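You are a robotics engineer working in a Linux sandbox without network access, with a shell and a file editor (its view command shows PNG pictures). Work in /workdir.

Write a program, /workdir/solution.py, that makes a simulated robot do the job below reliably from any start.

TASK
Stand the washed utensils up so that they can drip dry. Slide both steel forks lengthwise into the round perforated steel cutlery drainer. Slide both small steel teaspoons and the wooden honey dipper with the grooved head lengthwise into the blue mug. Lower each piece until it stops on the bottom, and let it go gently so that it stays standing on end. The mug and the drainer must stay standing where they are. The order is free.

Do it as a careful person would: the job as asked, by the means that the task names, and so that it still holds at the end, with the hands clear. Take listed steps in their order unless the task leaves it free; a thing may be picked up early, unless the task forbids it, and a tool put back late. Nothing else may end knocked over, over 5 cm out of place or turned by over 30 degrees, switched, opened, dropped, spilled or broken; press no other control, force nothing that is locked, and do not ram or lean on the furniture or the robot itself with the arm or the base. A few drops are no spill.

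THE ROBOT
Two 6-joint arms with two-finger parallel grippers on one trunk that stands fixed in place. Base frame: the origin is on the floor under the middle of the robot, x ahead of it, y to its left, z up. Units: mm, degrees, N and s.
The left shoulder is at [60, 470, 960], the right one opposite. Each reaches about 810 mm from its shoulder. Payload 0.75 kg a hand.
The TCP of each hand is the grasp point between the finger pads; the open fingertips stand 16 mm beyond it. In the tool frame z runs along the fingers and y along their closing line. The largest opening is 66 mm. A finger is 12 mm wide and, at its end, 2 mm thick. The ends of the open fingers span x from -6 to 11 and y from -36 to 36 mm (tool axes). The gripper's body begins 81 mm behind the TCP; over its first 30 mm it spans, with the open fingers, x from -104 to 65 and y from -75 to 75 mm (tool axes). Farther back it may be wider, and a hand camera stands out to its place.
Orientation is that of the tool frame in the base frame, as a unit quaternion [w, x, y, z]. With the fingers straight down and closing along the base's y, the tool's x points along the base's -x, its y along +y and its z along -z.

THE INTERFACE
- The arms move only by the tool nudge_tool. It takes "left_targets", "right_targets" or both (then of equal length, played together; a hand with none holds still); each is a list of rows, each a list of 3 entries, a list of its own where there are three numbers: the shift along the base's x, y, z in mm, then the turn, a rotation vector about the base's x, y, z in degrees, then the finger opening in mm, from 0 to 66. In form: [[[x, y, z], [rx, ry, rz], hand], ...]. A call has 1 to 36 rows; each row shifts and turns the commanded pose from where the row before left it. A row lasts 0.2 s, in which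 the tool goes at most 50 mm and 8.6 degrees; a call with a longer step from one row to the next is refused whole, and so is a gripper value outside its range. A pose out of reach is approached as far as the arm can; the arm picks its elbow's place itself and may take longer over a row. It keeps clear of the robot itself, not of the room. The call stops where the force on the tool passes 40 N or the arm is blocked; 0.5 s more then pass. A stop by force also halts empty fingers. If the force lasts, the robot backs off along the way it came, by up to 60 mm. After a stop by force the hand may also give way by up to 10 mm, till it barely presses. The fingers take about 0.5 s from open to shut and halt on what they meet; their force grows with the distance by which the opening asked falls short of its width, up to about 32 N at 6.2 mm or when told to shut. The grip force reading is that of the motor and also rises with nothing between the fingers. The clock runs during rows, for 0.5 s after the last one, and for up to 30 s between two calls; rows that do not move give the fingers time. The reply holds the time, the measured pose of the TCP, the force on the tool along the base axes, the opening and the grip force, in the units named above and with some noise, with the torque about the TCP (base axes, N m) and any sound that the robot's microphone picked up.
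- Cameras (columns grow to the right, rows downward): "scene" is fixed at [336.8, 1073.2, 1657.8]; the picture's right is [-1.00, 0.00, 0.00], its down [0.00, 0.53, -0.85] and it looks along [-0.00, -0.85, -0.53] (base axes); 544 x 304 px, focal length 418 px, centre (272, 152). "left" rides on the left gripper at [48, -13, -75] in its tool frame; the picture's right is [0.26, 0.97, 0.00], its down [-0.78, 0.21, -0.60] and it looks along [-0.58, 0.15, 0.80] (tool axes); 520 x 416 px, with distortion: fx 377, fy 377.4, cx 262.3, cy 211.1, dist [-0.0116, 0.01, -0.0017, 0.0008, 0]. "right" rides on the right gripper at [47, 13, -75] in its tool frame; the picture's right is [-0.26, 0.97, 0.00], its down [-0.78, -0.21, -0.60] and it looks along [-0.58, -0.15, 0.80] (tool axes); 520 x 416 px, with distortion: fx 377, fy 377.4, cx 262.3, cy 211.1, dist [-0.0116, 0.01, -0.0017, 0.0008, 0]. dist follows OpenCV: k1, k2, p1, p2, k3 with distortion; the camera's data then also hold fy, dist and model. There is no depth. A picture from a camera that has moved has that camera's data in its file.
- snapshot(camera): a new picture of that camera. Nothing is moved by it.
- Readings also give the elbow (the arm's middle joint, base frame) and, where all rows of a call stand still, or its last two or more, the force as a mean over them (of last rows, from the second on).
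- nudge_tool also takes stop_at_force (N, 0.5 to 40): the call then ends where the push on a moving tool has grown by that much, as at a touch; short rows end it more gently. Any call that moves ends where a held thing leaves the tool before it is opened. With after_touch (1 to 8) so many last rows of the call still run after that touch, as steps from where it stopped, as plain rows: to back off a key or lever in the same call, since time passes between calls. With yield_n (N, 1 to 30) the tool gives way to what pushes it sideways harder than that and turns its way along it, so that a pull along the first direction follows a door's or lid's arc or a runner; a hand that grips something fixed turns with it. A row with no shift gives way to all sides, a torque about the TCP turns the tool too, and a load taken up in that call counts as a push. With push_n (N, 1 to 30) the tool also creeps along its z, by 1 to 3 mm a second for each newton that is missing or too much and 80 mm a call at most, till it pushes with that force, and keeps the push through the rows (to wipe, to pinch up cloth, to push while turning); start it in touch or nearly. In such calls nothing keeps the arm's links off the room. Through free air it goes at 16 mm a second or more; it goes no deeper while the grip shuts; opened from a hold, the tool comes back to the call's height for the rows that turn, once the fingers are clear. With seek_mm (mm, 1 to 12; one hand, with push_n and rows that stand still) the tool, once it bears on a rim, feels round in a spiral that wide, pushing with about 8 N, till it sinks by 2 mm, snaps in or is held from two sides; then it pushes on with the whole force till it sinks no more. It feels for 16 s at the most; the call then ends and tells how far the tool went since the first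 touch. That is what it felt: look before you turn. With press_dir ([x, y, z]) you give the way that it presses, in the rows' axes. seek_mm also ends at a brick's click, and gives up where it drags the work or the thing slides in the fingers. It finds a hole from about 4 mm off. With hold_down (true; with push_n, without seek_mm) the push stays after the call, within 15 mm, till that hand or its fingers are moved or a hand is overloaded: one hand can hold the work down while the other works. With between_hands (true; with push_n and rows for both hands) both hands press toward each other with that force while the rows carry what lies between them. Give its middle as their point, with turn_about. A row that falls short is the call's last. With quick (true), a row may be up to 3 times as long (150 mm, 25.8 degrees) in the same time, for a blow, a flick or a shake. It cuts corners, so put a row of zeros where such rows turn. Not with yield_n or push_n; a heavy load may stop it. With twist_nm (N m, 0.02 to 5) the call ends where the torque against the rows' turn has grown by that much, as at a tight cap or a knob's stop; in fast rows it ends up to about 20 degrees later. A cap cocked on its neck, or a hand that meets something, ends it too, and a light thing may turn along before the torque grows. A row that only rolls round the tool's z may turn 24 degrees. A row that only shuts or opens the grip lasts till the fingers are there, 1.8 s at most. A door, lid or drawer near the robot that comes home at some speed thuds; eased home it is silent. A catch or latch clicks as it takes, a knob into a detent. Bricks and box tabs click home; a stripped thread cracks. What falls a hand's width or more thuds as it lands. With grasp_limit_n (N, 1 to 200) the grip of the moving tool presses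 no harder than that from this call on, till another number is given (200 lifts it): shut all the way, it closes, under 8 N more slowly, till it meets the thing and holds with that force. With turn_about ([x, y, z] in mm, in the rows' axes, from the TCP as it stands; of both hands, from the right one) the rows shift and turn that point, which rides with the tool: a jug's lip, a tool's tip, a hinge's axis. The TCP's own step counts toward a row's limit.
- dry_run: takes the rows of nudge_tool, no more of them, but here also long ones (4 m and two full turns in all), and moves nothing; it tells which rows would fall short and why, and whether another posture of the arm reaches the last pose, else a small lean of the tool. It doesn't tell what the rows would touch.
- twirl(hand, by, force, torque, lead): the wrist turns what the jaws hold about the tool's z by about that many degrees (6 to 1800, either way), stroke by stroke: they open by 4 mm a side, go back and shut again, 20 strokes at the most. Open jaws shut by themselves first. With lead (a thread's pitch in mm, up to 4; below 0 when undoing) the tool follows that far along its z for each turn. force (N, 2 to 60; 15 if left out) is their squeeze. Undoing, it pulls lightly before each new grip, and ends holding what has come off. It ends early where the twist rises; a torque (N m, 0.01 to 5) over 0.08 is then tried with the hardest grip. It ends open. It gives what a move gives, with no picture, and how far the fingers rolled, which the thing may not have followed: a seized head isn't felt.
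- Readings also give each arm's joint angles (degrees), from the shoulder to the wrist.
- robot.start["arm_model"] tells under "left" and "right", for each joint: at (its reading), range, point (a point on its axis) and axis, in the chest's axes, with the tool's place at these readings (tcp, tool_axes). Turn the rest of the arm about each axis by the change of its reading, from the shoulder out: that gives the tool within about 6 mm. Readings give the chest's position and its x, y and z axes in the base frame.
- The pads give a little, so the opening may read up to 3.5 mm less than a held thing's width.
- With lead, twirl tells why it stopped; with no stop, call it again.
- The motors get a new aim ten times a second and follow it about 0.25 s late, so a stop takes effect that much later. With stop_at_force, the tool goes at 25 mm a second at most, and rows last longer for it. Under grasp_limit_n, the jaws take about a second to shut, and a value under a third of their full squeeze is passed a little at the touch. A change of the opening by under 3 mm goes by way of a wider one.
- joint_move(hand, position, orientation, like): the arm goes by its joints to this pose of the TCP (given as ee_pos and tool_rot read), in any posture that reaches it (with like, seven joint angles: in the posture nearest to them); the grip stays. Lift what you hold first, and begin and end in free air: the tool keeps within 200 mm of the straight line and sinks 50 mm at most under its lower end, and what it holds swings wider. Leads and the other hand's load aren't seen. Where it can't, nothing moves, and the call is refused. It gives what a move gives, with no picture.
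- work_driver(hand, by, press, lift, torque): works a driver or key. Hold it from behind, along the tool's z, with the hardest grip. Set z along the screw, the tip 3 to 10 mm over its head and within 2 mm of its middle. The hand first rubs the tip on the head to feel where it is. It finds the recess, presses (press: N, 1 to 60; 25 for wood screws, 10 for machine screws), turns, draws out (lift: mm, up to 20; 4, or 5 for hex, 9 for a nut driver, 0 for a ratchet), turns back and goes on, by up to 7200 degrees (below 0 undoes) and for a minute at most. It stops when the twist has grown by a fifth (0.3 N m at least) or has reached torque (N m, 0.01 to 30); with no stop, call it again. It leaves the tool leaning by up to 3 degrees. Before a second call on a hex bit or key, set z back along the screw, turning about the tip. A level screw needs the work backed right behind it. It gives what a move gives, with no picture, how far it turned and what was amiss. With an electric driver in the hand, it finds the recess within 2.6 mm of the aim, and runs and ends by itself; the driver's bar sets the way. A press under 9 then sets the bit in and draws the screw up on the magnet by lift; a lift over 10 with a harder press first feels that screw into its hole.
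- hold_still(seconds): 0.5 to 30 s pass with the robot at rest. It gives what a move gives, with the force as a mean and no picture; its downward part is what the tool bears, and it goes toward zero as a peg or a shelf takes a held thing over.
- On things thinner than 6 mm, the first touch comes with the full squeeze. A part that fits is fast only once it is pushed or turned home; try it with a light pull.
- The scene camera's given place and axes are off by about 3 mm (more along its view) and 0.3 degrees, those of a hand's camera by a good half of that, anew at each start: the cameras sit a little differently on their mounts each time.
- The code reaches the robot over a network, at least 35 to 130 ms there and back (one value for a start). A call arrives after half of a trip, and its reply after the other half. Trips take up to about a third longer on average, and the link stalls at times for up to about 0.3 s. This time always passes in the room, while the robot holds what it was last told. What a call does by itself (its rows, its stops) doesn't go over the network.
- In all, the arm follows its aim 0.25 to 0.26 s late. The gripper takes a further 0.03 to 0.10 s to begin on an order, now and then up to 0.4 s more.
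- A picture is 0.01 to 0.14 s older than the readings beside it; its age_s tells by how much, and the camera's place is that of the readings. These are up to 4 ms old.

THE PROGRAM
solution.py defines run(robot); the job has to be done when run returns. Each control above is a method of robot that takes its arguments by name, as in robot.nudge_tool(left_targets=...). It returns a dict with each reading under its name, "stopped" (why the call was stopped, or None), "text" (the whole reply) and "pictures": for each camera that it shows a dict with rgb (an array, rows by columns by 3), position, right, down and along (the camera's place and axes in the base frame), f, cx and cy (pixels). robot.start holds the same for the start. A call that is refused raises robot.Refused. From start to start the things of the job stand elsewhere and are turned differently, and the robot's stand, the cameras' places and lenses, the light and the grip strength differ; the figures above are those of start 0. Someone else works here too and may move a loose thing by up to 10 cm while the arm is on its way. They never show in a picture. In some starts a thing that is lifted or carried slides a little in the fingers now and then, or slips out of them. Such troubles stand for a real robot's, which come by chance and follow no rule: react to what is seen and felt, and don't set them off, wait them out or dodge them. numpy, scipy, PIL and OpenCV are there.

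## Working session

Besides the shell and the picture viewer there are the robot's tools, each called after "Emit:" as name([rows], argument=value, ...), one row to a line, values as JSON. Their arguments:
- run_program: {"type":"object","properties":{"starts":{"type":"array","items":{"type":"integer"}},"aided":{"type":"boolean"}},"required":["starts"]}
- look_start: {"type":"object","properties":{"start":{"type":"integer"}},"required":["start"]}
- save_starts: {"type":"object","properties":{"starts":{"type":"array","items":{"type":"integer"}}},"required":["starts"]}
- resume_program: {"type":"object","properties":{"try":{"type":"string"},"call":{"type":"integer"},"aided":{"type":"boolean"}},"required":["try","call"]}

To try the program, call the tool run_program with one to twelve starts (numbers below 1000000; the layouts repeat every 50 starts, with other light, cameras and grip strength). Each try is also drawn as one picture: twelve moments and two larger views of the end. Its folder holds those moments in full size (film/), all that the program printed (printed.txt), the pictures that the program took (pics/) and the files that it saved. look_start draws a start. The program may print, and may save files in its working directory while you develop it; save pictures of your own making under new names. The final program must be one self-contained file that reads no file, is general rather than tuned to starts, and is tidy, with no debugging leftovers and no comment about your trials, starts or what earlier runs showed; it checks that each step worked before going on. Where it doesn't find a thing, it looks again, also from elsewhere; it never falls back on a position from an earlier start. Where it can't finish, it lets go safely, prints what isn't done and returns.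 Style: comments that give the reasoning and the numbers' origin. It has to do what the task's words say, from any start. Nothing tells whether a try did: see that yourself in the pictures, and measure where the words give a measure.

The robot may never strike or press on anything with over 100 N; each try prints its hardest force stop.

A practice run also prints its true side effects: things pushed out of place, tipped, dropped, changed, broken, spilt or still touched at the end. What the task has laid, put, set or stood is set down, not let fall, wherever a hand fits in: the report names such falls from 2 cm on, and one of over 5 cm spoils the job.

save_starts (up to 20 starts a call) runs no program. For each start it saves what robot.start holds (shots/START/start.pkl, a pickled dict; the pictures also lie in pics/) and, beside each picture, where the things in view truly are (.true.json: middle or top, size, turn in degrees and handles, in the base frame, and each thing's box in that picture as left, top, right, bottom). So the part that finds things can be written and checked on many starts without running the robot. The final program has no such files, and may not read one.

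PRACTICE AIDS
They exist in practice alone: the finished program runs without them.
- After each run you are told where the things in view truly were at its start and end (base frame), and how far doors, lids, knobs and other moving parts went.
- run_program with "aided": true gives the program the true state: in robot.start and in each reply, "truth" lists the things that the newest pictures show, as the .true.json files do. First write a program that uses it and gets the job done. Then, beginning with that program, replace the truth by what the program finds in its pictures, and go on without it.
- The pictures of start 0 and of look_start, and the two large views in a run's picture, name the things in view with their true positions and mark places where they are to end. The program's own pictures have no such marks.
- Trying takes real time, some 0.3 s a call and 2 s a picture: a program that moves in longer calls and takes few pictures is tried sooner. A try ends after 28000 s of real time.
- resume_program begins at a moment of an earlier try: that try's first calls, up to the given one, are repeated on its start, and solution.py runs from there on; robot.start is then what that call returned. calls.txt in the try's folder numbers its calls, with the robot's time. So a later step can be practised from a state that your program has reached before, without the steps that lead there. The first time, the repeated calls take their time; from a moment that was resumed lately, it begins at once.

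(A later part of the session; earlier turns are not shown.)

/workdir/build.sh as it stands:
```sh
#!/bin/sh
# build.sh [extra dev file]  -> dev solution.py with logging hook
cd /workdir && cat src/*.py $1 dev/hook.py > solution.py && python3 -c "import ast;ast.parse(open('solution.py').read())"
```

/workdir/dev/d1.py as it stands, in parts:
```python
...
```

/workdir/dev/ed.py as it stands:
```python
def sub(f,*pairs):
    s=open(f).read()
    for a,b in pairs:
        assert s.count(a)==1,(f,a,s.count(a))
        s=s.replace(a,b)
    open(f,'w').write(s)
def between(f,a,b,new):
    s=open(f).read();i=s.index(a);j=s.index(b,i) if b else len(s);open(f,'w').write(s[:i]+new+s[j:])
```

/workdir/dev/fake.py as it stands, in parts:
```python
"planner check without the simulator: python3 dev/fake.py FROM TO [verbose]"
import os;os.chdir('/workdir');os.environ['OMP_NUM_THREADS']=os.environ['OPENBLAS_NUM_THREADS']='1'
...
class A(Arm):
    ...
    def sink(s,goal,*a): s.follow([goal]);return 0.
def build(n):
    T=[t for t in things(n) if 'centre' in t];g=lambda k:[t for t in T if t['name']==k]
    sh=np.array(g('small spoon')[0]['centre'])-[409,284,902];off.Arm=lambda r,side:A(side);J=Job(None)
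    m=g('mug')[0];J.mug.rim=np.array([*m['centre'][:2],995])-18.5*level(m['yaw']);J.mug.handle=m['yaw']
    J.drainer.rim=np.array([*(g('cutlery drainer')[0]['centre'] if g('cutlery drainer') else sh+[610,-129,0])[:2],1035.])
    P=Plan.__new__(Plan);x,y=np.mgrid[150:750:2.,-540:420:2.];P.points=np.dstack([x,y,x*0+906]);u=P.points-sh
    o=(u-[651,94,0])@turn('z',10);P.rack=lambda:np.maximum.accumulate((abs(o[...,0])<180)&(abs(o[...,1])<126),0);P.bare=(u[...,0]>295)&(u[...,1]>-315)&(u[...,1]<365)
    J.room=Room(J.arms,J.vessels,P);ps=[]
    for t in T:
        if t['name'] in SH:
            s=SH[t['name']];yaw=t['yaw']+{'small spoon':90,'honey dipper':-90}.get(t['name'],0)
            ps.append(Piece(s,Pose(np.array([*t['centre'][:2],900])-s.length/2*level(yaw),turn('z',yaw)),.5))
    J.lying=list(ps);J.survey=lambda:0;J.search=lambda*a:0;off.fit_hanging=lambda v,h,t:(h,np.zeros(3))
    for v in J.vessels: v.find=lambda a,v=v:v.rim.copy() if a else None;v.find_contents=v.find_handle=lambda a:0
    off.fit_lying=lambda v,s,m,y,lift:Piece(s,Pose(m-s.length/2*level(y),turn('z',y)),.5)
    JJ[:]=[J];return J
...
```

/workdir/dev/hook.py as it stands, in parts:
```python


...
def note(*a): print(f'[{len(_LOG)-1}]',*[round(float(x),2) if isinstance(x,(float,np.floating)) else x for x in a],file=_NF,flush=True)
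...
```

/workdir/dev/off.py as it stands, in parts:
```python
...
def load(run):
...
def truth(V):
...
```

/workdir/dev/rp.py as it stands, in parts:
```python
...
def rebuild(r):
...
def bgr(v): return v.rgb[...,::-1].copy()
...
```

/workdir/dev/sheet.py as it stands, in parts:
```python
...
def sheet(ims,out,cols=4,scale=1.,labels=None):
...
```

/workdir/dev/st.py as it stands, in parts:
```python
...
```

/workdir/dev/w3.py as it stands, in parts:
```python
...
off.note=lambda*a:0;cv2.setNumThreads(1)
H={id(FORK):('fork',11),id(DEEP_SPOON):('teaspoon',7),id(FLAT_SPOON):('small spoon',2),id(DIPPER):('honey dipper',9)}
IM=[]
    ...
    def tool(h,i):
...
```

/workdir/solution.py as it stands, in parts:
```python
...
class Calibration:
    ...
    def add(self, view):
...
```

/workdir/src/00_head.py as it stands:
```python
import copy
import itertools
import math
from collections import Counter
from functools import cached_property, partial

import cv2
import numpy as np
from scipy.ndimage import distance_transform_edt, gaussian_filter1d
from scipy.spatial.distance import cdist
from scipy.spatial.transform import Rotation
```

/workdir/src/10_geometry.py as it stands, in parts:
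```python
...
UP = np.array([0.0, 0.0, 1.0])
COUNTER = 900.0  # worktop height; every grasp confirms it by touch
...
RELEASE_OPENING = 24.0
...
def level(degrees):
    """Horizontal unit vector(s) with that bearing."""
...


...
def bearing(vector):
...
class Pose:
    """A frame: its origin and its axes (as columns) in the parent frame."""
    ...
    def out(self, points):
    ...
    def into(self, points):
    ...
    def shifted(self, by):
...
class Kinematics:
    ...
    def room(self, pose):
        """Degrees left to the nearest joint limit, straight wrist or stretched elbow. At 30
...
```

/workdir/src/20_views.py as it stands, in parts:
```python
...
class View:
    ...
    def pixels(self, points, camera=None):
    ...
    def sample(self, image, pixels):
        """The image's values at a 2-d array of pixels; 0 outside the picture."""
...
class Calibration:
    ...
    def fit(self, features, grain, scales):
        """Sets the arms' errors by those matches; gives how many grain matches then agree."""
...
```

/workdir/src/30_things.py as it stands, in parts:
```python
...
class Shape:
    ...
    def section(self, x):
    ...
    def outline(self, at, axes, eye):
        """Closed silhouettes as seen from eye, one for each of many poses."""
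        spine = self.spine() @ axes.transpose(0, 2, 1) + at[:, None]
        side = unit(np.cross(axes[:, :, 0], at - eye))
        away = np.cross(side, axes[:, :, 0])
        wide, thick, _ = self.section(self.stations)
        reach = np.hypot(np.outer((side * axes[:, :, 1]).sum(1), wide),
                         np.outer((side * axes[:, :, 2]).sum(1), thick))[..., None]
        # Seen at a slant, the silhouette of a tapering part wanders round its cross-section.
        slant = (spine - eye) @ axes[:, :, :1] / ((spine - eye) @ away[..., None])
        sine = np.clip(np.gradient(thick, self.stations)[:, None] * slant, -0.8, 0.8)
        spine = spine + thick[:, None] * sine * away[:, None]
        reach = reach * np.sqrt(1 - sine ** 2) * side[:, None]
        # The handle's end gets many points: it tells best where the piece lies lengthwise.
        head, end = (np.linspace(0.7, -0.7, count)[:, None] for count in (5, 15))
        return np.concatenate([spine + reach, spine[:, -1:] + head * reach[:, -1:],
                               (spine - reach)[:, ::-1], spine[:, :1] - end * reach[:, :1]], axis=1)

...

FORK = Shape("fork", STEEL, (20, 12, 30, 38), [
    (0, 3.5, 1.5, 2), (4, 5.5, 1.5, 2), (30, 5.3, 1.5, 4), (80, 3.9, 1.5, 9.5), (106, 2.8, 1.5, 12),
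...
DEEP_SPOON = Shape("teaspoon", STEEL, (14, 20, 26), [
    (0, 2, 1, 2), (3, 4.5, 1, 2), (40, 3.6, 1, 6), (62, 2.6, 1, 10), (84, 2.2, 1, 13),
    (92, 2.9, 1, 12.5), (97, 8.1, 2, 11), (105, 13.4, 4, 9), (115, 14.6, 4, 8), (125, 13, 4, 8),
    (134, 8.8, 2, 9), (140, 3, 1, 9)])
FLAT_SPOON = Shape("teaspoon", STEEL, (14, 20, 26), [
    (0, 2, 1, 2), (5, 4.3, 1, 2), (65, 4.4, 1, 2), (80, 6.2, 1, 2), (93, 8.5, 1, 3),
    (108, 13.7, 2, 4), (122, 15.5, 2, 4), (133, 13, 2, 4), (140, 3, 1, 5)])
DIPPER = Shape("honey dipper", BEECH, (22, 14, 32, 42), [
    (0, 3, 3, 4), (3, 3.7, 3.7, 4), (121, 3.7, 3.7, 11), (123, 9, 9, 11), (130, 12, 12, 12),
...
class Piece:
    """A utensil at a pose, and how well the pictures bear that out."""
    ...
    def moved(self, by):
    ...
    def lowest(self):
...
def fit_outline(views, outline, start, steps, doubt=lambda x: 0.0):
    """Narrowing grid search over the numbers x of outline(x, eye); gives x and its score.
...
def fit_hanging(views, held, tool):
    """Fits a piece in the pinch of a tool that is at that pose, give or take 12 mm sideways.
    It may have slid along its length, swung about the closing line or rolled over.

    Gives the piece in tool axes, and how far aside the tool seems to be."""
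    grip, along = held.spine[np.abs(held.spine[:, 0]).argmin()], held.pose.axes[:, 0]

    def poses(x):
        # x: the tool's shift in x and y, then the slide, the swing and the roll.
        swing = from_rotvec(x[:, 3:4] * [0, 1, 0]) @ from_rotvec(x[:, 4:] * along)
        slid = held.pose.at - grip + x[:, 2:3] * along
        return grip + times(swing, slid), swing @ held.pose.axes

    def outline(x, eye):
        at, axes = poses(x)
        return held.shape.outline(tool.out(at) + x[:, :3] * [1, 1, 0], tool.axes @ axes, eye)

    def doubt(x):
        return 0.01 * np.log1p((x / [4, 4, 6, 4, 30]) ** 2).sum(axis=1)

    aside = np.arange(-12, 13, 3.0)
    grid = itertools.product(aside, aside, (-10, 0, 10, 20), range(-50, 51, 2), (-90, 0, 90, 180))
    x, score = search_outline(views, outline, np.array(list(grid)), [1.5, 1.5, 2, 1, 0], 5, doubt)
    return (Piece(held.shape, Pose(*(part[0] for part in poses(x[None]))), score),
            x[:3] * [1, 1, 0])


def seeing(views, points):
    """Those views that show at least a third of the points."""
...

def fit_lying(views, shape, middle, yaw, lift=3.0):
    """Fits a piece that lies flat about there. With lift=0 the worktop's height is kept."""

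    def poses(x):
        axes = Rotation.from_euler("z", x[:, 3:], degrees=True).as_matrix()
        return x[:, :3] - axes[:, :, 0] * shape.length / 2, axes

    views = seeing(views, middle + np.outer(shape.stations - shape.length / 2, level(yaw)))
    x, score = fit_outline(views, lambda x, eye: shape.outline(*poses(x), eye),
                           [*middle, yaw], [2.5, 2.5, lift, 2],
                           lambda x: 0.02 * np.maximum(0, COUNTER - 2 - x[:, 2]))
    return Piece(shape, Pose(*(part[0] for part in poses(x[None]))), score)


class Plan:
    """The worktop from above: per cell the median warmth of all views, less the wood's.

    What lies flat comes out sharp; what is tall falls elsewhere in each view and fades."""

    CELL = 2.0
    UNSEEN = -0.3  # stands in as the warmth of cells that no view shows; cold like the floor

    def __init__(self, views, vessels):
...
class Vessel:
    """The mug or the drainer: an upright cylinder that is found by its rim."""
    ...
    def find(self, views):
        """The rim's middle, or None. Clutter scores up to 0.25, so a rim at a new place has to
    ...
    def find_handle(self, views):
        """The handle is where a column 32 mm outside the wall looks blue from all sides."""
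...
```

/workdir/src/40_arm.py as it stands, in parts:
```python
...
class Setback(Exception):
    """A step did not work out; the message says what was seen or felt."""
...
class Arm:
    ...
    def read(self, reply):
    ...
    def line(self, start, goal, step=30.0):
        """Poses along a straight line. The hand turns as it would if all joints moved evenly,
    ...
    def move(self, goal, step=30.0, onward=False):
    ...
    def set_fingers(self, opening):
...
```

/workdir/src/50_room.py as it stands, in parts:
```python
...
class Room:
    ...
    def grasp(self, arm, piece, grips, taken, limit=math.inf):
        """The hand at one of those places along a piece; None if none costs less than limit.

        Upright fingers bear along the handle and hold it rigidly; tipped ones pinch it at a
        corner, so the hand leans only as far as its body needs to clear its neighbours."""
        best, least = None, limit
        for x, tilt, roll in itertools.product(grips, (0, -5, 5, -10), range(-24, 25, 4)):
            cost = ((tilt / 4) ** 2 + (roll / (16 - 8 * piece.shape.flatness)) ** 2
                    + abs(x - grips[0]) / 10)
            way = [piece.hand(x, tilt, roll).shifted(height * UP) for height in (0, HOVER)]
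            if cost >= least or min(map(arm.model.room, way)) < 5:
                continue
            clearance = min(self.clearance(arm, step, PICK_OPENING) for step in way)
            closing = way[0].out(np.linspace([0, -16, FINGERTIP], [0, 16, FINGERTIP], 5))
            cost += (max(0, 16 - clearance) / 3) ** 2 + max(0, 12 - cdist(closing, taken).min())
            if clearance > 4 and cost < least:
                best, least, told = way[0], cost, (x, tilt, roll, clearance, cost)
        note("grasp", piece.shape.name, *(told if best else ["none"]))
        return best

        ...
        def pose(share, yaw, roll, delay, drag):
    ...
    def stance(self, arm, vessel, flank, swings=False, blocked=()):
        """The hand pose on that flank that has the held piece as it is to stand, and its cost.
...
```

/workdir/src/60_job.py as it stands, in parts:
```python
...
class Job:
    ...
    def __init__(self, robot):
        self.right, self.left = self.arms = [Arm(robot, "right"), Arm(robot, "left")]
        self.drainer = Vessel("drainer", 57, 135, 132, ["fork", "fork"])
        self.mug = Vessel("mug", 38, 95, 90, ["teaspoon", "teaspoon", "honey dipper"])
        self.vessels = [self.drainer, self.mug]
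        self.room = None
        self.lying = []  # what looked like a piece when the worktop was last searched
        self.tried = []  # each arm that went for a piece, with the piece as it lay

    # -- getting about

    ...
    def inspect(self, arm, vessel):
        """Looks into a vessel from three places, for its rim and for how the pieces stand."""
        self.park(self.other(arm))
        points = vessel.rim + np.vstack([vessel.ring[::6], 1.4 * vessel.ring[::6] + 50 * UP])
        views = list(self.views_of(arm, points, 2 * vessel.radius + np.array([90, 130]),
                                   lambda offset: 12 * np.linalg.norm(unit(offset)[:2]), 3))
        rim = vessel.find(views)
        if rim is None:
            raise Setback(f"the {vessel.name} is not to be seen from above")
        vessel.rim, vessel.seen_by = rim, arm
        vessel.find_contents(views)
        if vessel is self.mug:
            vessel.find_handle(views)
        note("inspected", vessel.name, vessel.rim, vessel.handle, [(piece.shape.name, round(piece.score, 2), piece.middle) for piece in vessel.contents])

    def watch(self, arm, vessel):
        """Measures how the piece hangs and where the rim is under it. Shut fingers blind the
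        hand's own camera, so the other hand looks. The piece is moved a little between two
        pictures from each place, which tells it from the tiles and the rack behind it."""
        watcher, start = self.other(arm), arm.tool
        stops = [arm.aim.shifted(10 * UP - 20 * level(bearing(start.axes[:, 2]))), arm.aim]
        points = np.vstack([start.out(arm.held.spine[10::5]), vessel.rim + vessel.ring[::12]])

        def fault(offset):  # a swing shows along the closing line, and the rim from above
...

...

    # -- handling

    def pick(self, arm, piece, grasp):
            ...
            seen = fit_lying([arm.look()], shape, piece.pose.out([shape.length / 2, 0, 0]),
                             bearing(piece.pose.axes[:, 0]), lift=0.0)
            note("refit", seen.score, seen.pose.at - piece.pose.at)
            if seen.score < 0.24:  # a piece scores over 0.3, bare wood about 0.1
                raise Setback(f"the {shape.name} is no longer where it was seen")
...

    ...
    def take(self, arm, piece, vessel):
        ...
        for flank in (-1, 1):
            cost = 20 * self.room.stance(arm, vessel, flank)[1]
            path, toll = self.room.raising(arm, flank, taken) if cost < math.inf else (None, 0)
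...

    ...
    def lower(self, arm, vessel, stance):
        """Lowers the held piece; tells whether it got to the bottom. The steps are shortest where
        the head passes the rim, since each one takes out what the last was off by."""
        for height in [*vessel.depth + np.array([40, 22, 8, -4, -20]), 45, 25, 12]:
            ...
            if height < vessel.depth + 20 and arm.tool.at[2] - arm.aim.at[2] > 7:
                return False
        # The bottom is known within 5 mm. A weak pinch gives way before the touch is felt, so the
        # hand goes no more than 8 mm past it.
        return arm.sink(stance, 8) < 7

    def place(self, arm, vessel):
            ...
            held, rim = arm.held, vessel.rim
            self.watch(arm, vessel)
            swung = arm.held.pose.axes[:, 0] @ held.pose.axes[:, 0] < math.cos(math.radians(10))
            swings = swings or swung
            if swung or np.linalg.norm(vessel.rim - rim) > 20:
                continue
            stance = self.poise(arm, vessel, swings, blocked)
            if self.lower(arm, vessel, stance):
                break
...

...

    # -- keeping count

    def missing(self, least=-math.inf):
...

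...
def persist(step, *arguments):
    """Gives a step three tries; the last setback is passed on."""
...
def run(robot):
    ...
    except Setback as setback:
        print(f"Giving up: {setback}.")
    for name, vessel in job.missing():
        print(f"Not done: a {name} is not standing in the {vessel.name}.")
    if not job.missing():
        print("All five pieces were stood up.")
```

View /workdir/v/a.png

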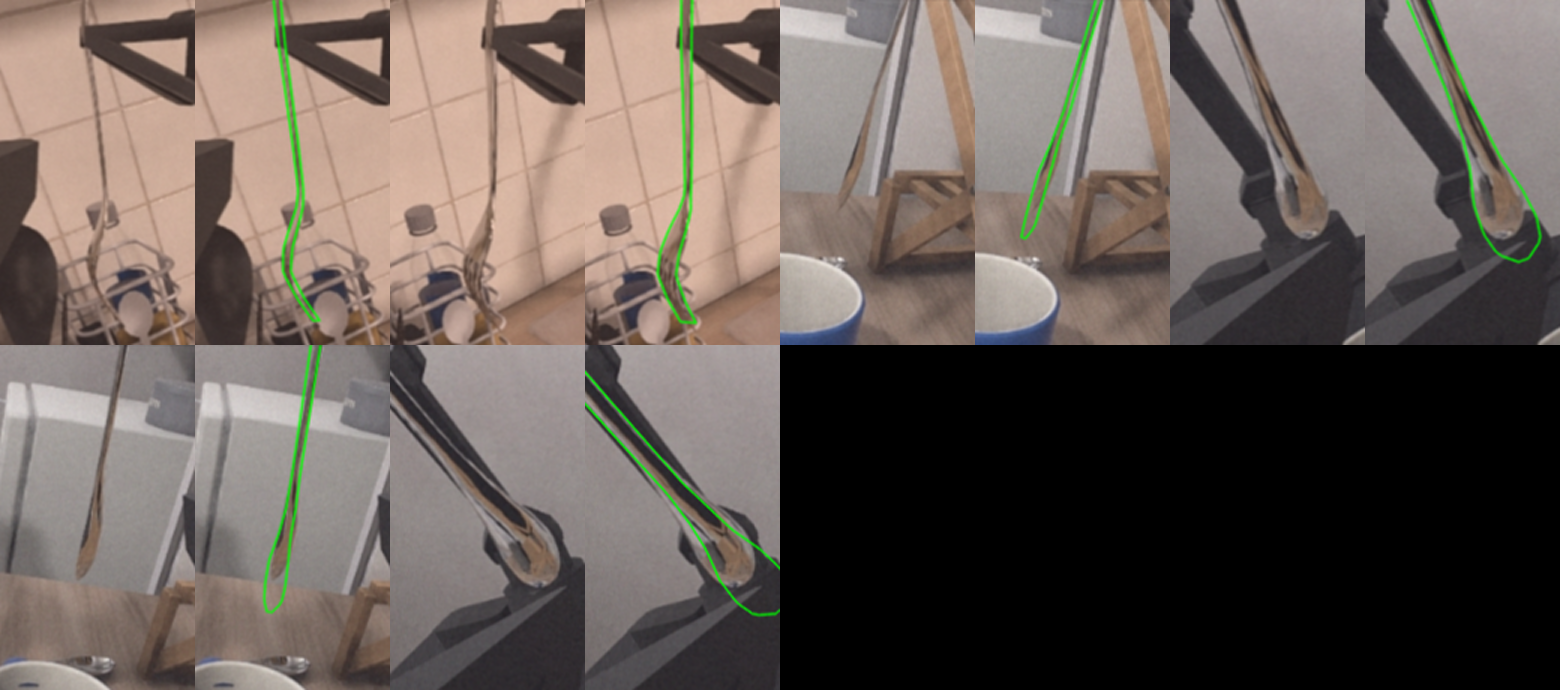

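```bash
cd /workdir/dev && cat > m1.py <<'EOF'
"rectified close-ups of pieces with model outline"
from rp import *
import off;off.note=lambda*a:0
SH={'teaspoon':(DEEP_SPOON,0,9),'small spoon':(FLAT_SPOON,90,4)};IM=[]
for r in sys.argv[1:]:
    A,V=rebuild(r);V=list(V.values())[:18];T=truth(V);m=T['mug'][0];ve=Vessel('m',38,95,90,[]);sh=ve.find(V)-(np.r_[m['centre'][:2],995]-18.5*level(m['yaw']))
    for k,(s,dy,z) in SH.items():
        t=T[k][0];c=np.r_[t['centre'][:2],900]+sh*[1,1,0];p=fit_lying(V,s,c,t['yaw']+dy,0);print(r,k,p.pose.into(c)-[70,0,0])
        y,x=np.mgrid[-22:22:.2,-8:150:.2];P=p.pose.out(np.dstack([x,y,s.section(x)[2]]));W=[]
        for v in V:
            px=v.pixels(P)
            if v.sample(v.free,px).min()>.5: W.append(np.float32(v.sample(bgr(v),px)))
        im=np.uint8(np.clip(np.mean(W,0)*1.3,0,255));IM.append(im.copy())
        w=s.section(s.stations)[0];Q=np.r_[np.c_[s.stations,w],np.c_[s.stations,-w][::-1]];cv2.polylines(im,[np.int32((Q+[8,22])*5)],True,(0,255,0))
        for a in range(0,141,10): cv2.line(im,((a+8)*5,0),((a+8)*5,8+8*(a%50==0)),(0,0,255))
        IM.append(im)
sheet(IM,'/workdir/v/a.png',2,1)
EOF
python3 m1.py 016:12 015:7
```

```text
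016:12 teaspoon [-1.1  1.6  0. ]
016:12 small spoon [1.7 0.5 0. ]
015:7 teaspoon [-0.6 -1.2  0. ]
015:7 small spoon [-1.2 -1.9  0. ]
```

View /workdir/v/a.png

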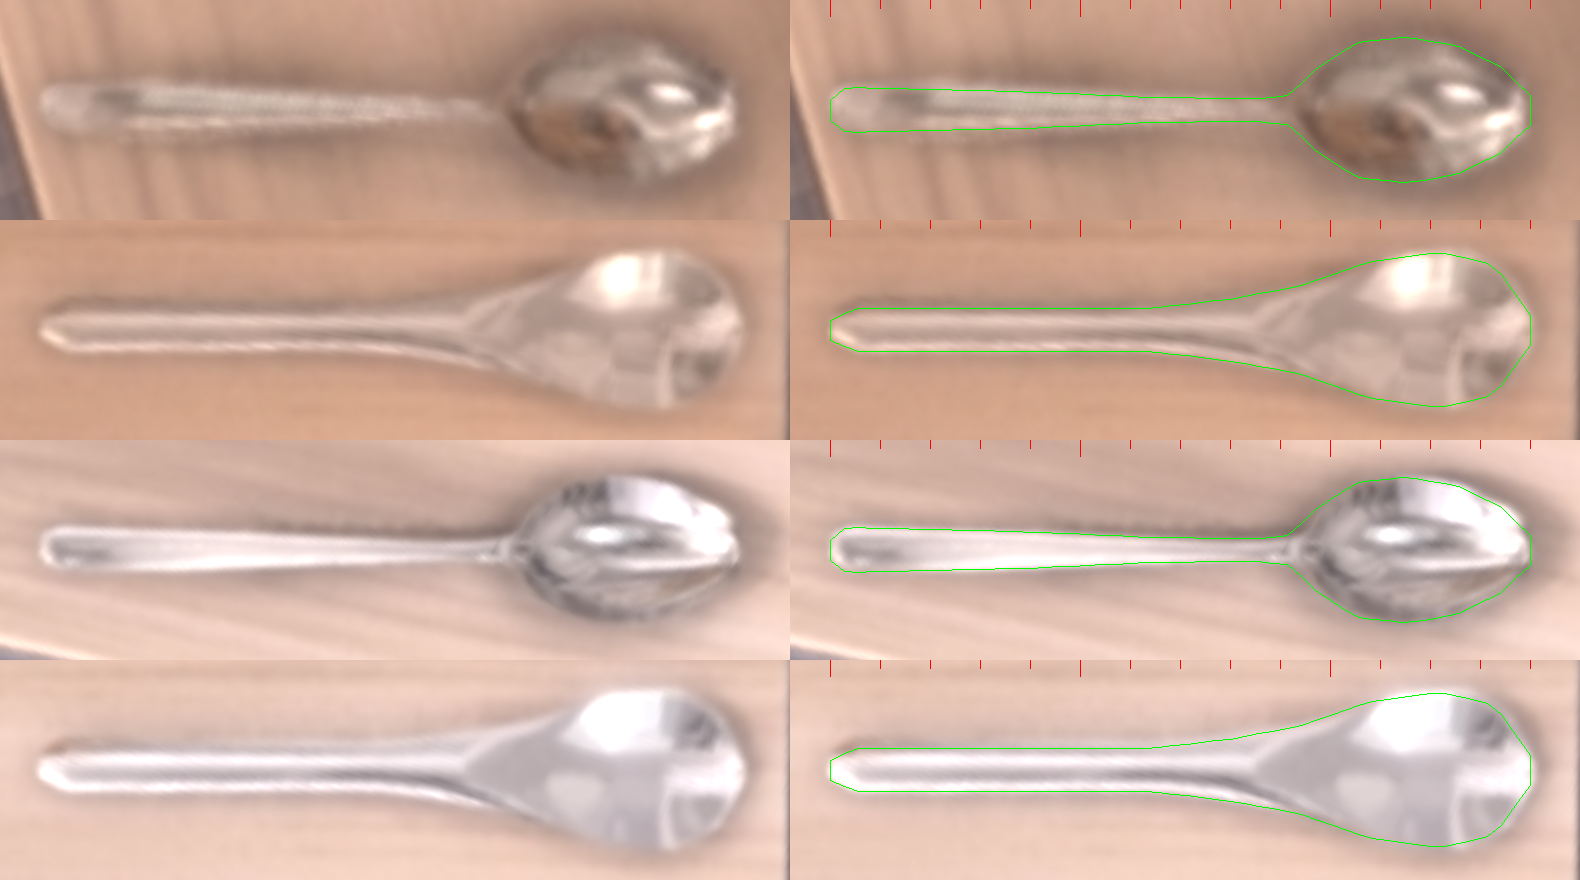

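```bash
cd /workdir && python3 - <<'EOF'
import sys;sys.path.insert(0,'dev')
from ed import *
f='src/30_things.py'
if 'crowd' not in open(f).read():
  sub(f,('''        spine = self.spine() @ axes.transpose(0, 2, 1) + at[:, None]
''','''        # The points crowd at both ends, which alone tell where the piece is lengthwise.
        x = np.append(self.stations[:-3], self.length - np.linspace(7, 0, 11))
        spine = self.spine(x) @ axes.transpose(0, 2, 1) + at[:, None]
'''),('wide, thick, _ = self.section(self.stations)','wide, thick, _ = self.section(x)'),
('np.gradient(thick, self.stations)','np.gradient(thick, x)'),
("        # The handle's end gets many points: it tells best where the piece lies lengthwise.\n",""),
('''(65, 4.4, 1, 2), (80, 6.2, 1, 2), (93, 8.5, 1, 3),
    (108, 13.7, 2, 4), (122, 15.5, 2, 4), (133, 13, 2, 4), (140, 3, 1, 5)])''','''(62, 4.6, 1, 2), (80, 6.4, 1, 2), (93, 9, 1, 3),
    (108, 13.7, 2, 4), (122, 15.5, 2, 4), (132, 13.5, 2, 4), (138, 8, 1, 5), (140, 3, 1, 5)])'''))
EOF
cd dev; ( (python3 w3.py 016:6 | head -7; python3 d1.py 016:6 016:12) >/tmp/a 2>&1 & (python3 w3.py 016:12 016:14 016:16; python3 d1.py 016:14 016:16) >/tmp/b 2>&1; wait; cat /tmp/a /tmp/b | sed 's/  */ /g; s/\[ /[/g; s/ \]/]/g; s/aside.*seen//')
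```

```text
016:6 59 fork 0.37 tilt 112 110 112  err [-1.5 0.1 -0.9]
016:6 110 fork 0.37 tilt 109 107 109  err [1.2 -1.5 -4.9]
016:6 173 teasp 0.37 tilt 80 80 78  err [1.1 1.5 -3.7]
016:6 191 teasp 0.31 tilt 77 76 76  err [0.3 -2.6 -3.]
016:6 245 small 0.33 tilt 161 161 161  err [-0.7 3.1 3.5]
016:6 316 small 0.30 tilt 164 170 164  err [0.1 -2.6 -2.2]
016:6 374 honey 0.47 tilt 166 168 168  err [-1. -1. -0.9]
Traceback (most recent call last):
 File "/workdir/dev/w3.py", line 24, in <module>
 print(r,e['call'],nm[:5],'%.2f'%p.score,'tilt',t['tilt'],*[round(np.degrees(np.arccos((start.axes@q.pose.axes)[2,2 if nm[0] in 'ft' else 0]))) for q in(held,p)],' err',start.out(p.pose.out(c))+aside-v.rim-true,flush=True)
 ~~~~~^^^^^^^^^^^^^^^^^^^^^^^^^^^^^^^^^^^^^^^^^^^^^^^^^^^^^^^^^^^^^^^^^^^^^^^^^^^^^^^^^^^^^^^^^^^^^^^^^^^^^^^^^^^^^^^^^^^^^^^^^^^^^^^^^^^^^^^^^^^^^^^^^^^^^^^^^^^^^^^^^^^^^^^^^^^^^^^^^^^^^^^^^^^^^^^^^^^^^^^^^^^^^^^^^^^^^^^^^^^^^^^^^^^^^^^^^^^^^^^^^^^^^^^^^^^^^^^^^^^^^^^^^^^^^^^^^^^^^^^^^^^^^^^^^^^^^^^^^^^^^^^^^^^^^^^^^^^^^^^^^^^^^^^^^^^^^^^^^^^^^^^
BrokenPipeError: [Errno 32] Broken pipe
Exception ignored on flushing sys.stdout:
BrokenPipeError: [Errno 32] Broken pipe
016:6 s0.52 z0 | h0.47 z0 | f0.43 z0 | t0.47 z0 | f0.39 z-2 | f0.20 JUNK[305, -446, -1]
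016:12 f0.47 z0 | h0.48 z2 | s0.47 z-1 | f0.41 z-1 | t0.37 z-1
016:12 99 fork 0.34 tilt 107 110 106  err [-2. -3. -0.6]
016:12 163 small 0.28 tilt 169 163 171  err [-0.4 -4.3 1.1]
016:12 173 small 0.31 tilt 161 161 161  err [-1.9 -2.5 -1.5]
016:14 60 fork 0.31 tilt 113 110 114  err [0.6 1. -3.5]
016:14 161 teasp 0.38 tilt 80 78 77  err [0.4 0.1 -2.8]
016:14 215 small 0.27 tilt 171 166 174  err [-0.7 -0.4 0.1]
016:16 60 fork 0.30 tilt 108 109 108  err [1.1 1.8 -1.6]
016:16 112 fork 0.23 tilt 96 93 96  err [0.6 -2.6 1.6]
016:16 173 small 0.27 tilt 162 162 162  err [0.9 -0.7 2.3]
016:16 224 teasp 0.38 tilt 78 78 76  err [4.7 2.5 3.3]
016:16 314 honey 0.37 tilt 166 166 167  err [-2.5 -0.3 -0.3]
016:14 f0.48 z-1 | t0.51 z1 | h0.48 z1 | s0.46 z0 | f0.35 z-1
016:16 f0.49 z-1 | h0.49 z1 | s0.47 z0 | f0.39 z-1 | t0.36 z-1
```

```bash
cd /workdir; python3 - <<'EOF'
import pickle,glob,numpy as np
R=[]
for r in sorted(glob.glob('runs/01[2356]_*')):
    L=pickle.load(open(r+'/log.pkl','rb'))
    for i,(n,k,d) in enumerate(L):
        if n=='nudge_tool':
            h='left' if 'left_targets' in k else 'right'
            if d[h+'_ee_pos'][2]>1090: R.append((d[h+'_joint angles'][3],np.linalg.norm(d[h+'_contact_force'])))
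            if d['stopped']: print(r[5:],i,d[h+'_joint angles'][3],d['stopped'][:80])
R=np.array(R)
for a,b in((0,20),(20,30),(30,35),(35,40),(40,45),(45,50),(50,60),(60,80),(80,180)):
    m=(R[:,0]>=a)&(R[:,0]<b);print(a,m.sum(),np.percentile(R[m,1],[50,90,100]).round())
EOF
```

```text
013_start10 111 80.4 stopped in row 8 (right hand): the force on the tool passed its limit at 40 N (t
016_start12 59 115.1 stopped in row 8 (right hand): the held thing left the tool; the commanded pose 
016_start12 252 71.2 stopped in row 24 (left hand): the held thing left the tool; the commanded pose 
016_start14 112 86.6 stopped in row 8 (right hand): the held thing left the tool; the commanded pose 
016_start6 258 2.9 stopped in row 13 (left hand): the arm was blocked; the commanded pose is now th
016_start6 270 1.3 stopped in row 21 (left hand): the arm was blocked; the commanded pose is now th
0 34 [ 7. 17. 25.]
20 23 [28. 32. 33.]
30 39 [26. 34. 36.]
35 43 [28. 35. 37.]
40 53 [29. 35. 36.]
45 62 [28. 33. 34.]
50 126 [24. 30. 32.]
60 420 [18. 23. 28.]
80 782 [12. 17. 22.]
```

```bash
cd /workdir && python3 - <<'EOF'
import sys;sys.path.insert(0,'dev')
from ed import *
f='src/30_things.py'
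between(f,'def fit_lying(','class Plan:','''def fit_lying(views, shape, middle, yaw, known=False):
    """Fits a piece that lies flat about there. If that pose is known from earlier views, its
    height is kept, and a shift has to pay for itself with a better fit."""

    def poses(x):
        axes = Rotation.from_euler("z", x[:, 3:], degrees=True).as_matrix()
        return x[:, :3] - axes[:, :, 0] * shape.length / 2, axes

    def doubt(x):
        if known:
            return 0.01 * np.log1p(((x[:, :3] - middle) ** 2).sum(axis=1) / 2 ** 2)
        return 0.02 * np.maximum(0, COUNTER - 2 - x[:, 2])  # nothing lies under the worktop

    views = seeing(views, middle + np.outer(shape.stations - shape.length / 2, level(yaw)))
    x, score = fit_outline(views, lambda x, eye: shape.outline(*poses(x), eye),
                           [*middle, yaw], [2.5, 2.5, 0 if known else 3, 2], doubt)
    return Piece(shape, Pose(*(part[0] for part in poses(x[None]))), score)


''')
sub(f,('give or take 12 mm sideways','give or take 9 mm sideways'),('np.arange(-12, 13, 3.0)','np.arange(-9, 10, 3.0)'),
('STEEL, (20, 12, 30, 38)','STEEL, (20, 14, 28, 36)'),('(22, 14, 32, 42)','(22, 14, 30, 38)'))
sub('src/50_room.py',('+ abs(x - grips[0]) / 10)','+ ((x - grips[0]) / (0.4 * grips[0])) ** 2)'),
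('(max(0, 16 - clearance) / 3) ** 2','(max(0, 14 - clearance) / 3) ** 2'))
f='src/60_job.py'
sub(f,('bearing(piece.pose.axes[:, 0]), lift=0.0)','bearing(piece.pose.axes[:, 0]), known=True)'),
('if seen.score < 0.24:','if seen.score < 0.2:'),
('cost = 20 * self.room.stance','cost = 30 * self.room.stance'),
('''with the piece as it lay
''','''with the piece as it lay
        self.unwatched = set()  # vessels at which the other hand's camera has failed once
'''),
('''        """Measures how the piece hangs and where the rim is under it. Shut fingers blind the
        hand's own camera, so the other hand looks. The piece is moved a little between two
        pictures from each place, which tells it from the tiles and the rack behind it."""''',
'''        """Measures how the piece hangs and where the rim is under it; tells whether both were seen.

        Shut fingers blind the hand's own camera, so the other hand looks. The piece is moved a
        little between two pictures from each place, which tells it from what is behind it."""'''),
('''            self.watch(arm, vessel)
''','''            if not self.watch(arm, vessel) and vessel not in self.unwatched:
                self.unwatched.add(vessel)  # once it has been inspected again, go by feel
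                raise Setback(f"the {held.shape.name} is not to be seen over the {vessel.name}")
'''),
('if self.lower(arm, vessel, stance):','if self.lower(arm, vessel, stance) < 8 + 3 * len(blocked):'),
('''"""Lowers the held piece; tells whether it got to the bottom. The steps are shortest where
        the head passes the rim, since each one takes out what the last was off by."""''',
'''"""Lowers the held piece till it stops, and gives its height over the bottom. The steps are
        shortest where the head passes the rim, since each takes out what the last was off by."""'''),
('''                return False
        # The bottom''','''                return arm.tool.at[2] - stance.at[2]
        # The bottom'''),
('return arm.sink(stance, 8) < 7','return arm.sink(stance, 8)'),
('np.linalg.norm(vessel.rim - rim) > 20:','np.linalg.norm(vessel.rim - rim) > 15:'),
('''    # -- keeping count
''','''    def let_go(self, arm):
        """The last resort: lowers what is held until it bears on something, and opens."""
        if arm.held:
            arm.aim = arm.tool
            arm.sink(arm.tool.shifted((COUNTER - arm.held.moved(arm.tool).lowest()) * UP), 5)
            arm.held = None
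            arm.set_fingers(RELEASE_OPENING)
            arm.move(arm.tool.shifted(-40 * arm.tool.axes[:, 2] + 15 * UP), step=8)

    # -- keeping count
'''),
('''        print(f"Giving up: {setback}.")
''','''        print(f"Giving up: {setback}.")
        for arm, step in itertools.product(job.arms, (job.let_go, job.park)):
            with contextlib.suppress(Setback):
                persist(step, arm)
'''))
between(f,'''        if rim is None:
            raise Setback(f"the {vessel.name} is not to be seen under''','    # -- handling','''        if rim is None:
            return False
        # The arms' frames differ by up to 6 mm. The rim shows by how much, unless it was moved.
        offset = rim - vessel.rim
        if np.linalg.norm(offset[:2]) > 10:
            offset[:2], vessel.rim = 0, rim - offset[2] * UP
            if vessel is self.mug:
                vessel.find_handle(views)
        held, aside = fit_hanging(changes, arm.held, start.shifted(offset))
        note("watched", len(views), offset, aside, held.score, held.spine[-1] - arm.held.spine[-1])
        if held.score > 0.1:  # a piece scores over 0.2
            arm.held, vessel.rim = held, vessel.rim - aside
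        return arm.held is held

''')
sub('src/00_head.py',('import copy','import contextlib\nimport copy'))
sub('dev/fake.py',('lambda v,s,m,y,lift:','lambda v,s,m,y,known:'))
EOF
./build.sh && (python3 dev/fake.py 6 7 v > /tmp/a & python3 dev/fake.py 33 34 v >/tmp/b; wait; grep -hE "=====|grasp|spot|SETB" /tmp/a /tmp/b)
```

```text
6 ===== fork right [ 289 -336  907] 0.5
6 grasp fork 20 0 0 36 0
6 ===== fork right [ 355 -330  907] 0.5
6 grasp fork 20 -5 0 13 1.6
6 ===== teaspoon left [278 157 907] 0.5
6 grasp teaspoon 14 0 0 49 0
6 ===== teaspoon left [359 183 902] 0.5
6 grasp teaspoon 14 0 0 12 0.18
6 ===== honey dipper right [ 419 -278  908] 0.5
6 grasp honey dipper 30 0 4 12 1
33 ===== fork right [ 303 -300  907] 0.5
33 grasp fork 20 0 0 71 0
33 ===== fork right [ 355 -280  907] 0.5
33 grasp fork 20 0 0 54 0
33 ===== teaspoon left [359 234 902] 0.5
33 grasp teaspoon 14 0 -8 13 0.72
33 ===== teaspoon left [289 145 907] 0.5
33 grasp teaspoon 14 -5 -8 15 2.2
33 ===== honey dipper right [ 419 -227  908] 0.5
33 grasp honey dipper 22 0 8 17 0.25
```

```bash
cd /workdir && python3 - <<'EOF'
import sys;sys.path.insert(0,'dev')
from ed import *
between('src/60_job.py','''        if arm.held:
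            arm.aim = arm.tool''','    # -- keeping count','''        held, arm.held, arm.aim = arm.held, None, arm.tool
        if held and arm.gap >= arm.SHUT:
            arm.sink(arm.tool.shifted((COUNTER - held.moved(arm.tool).lowest()) * UP), 5)
            arm.set_fingers(RELEASE_OPENING)
            arm.move(arm.tool.shifted(-40 * arm.tool.axes[:, 2] + 15 * UP), step=8)

''')
EOF
./build.sh
```

```text
(no output)
```

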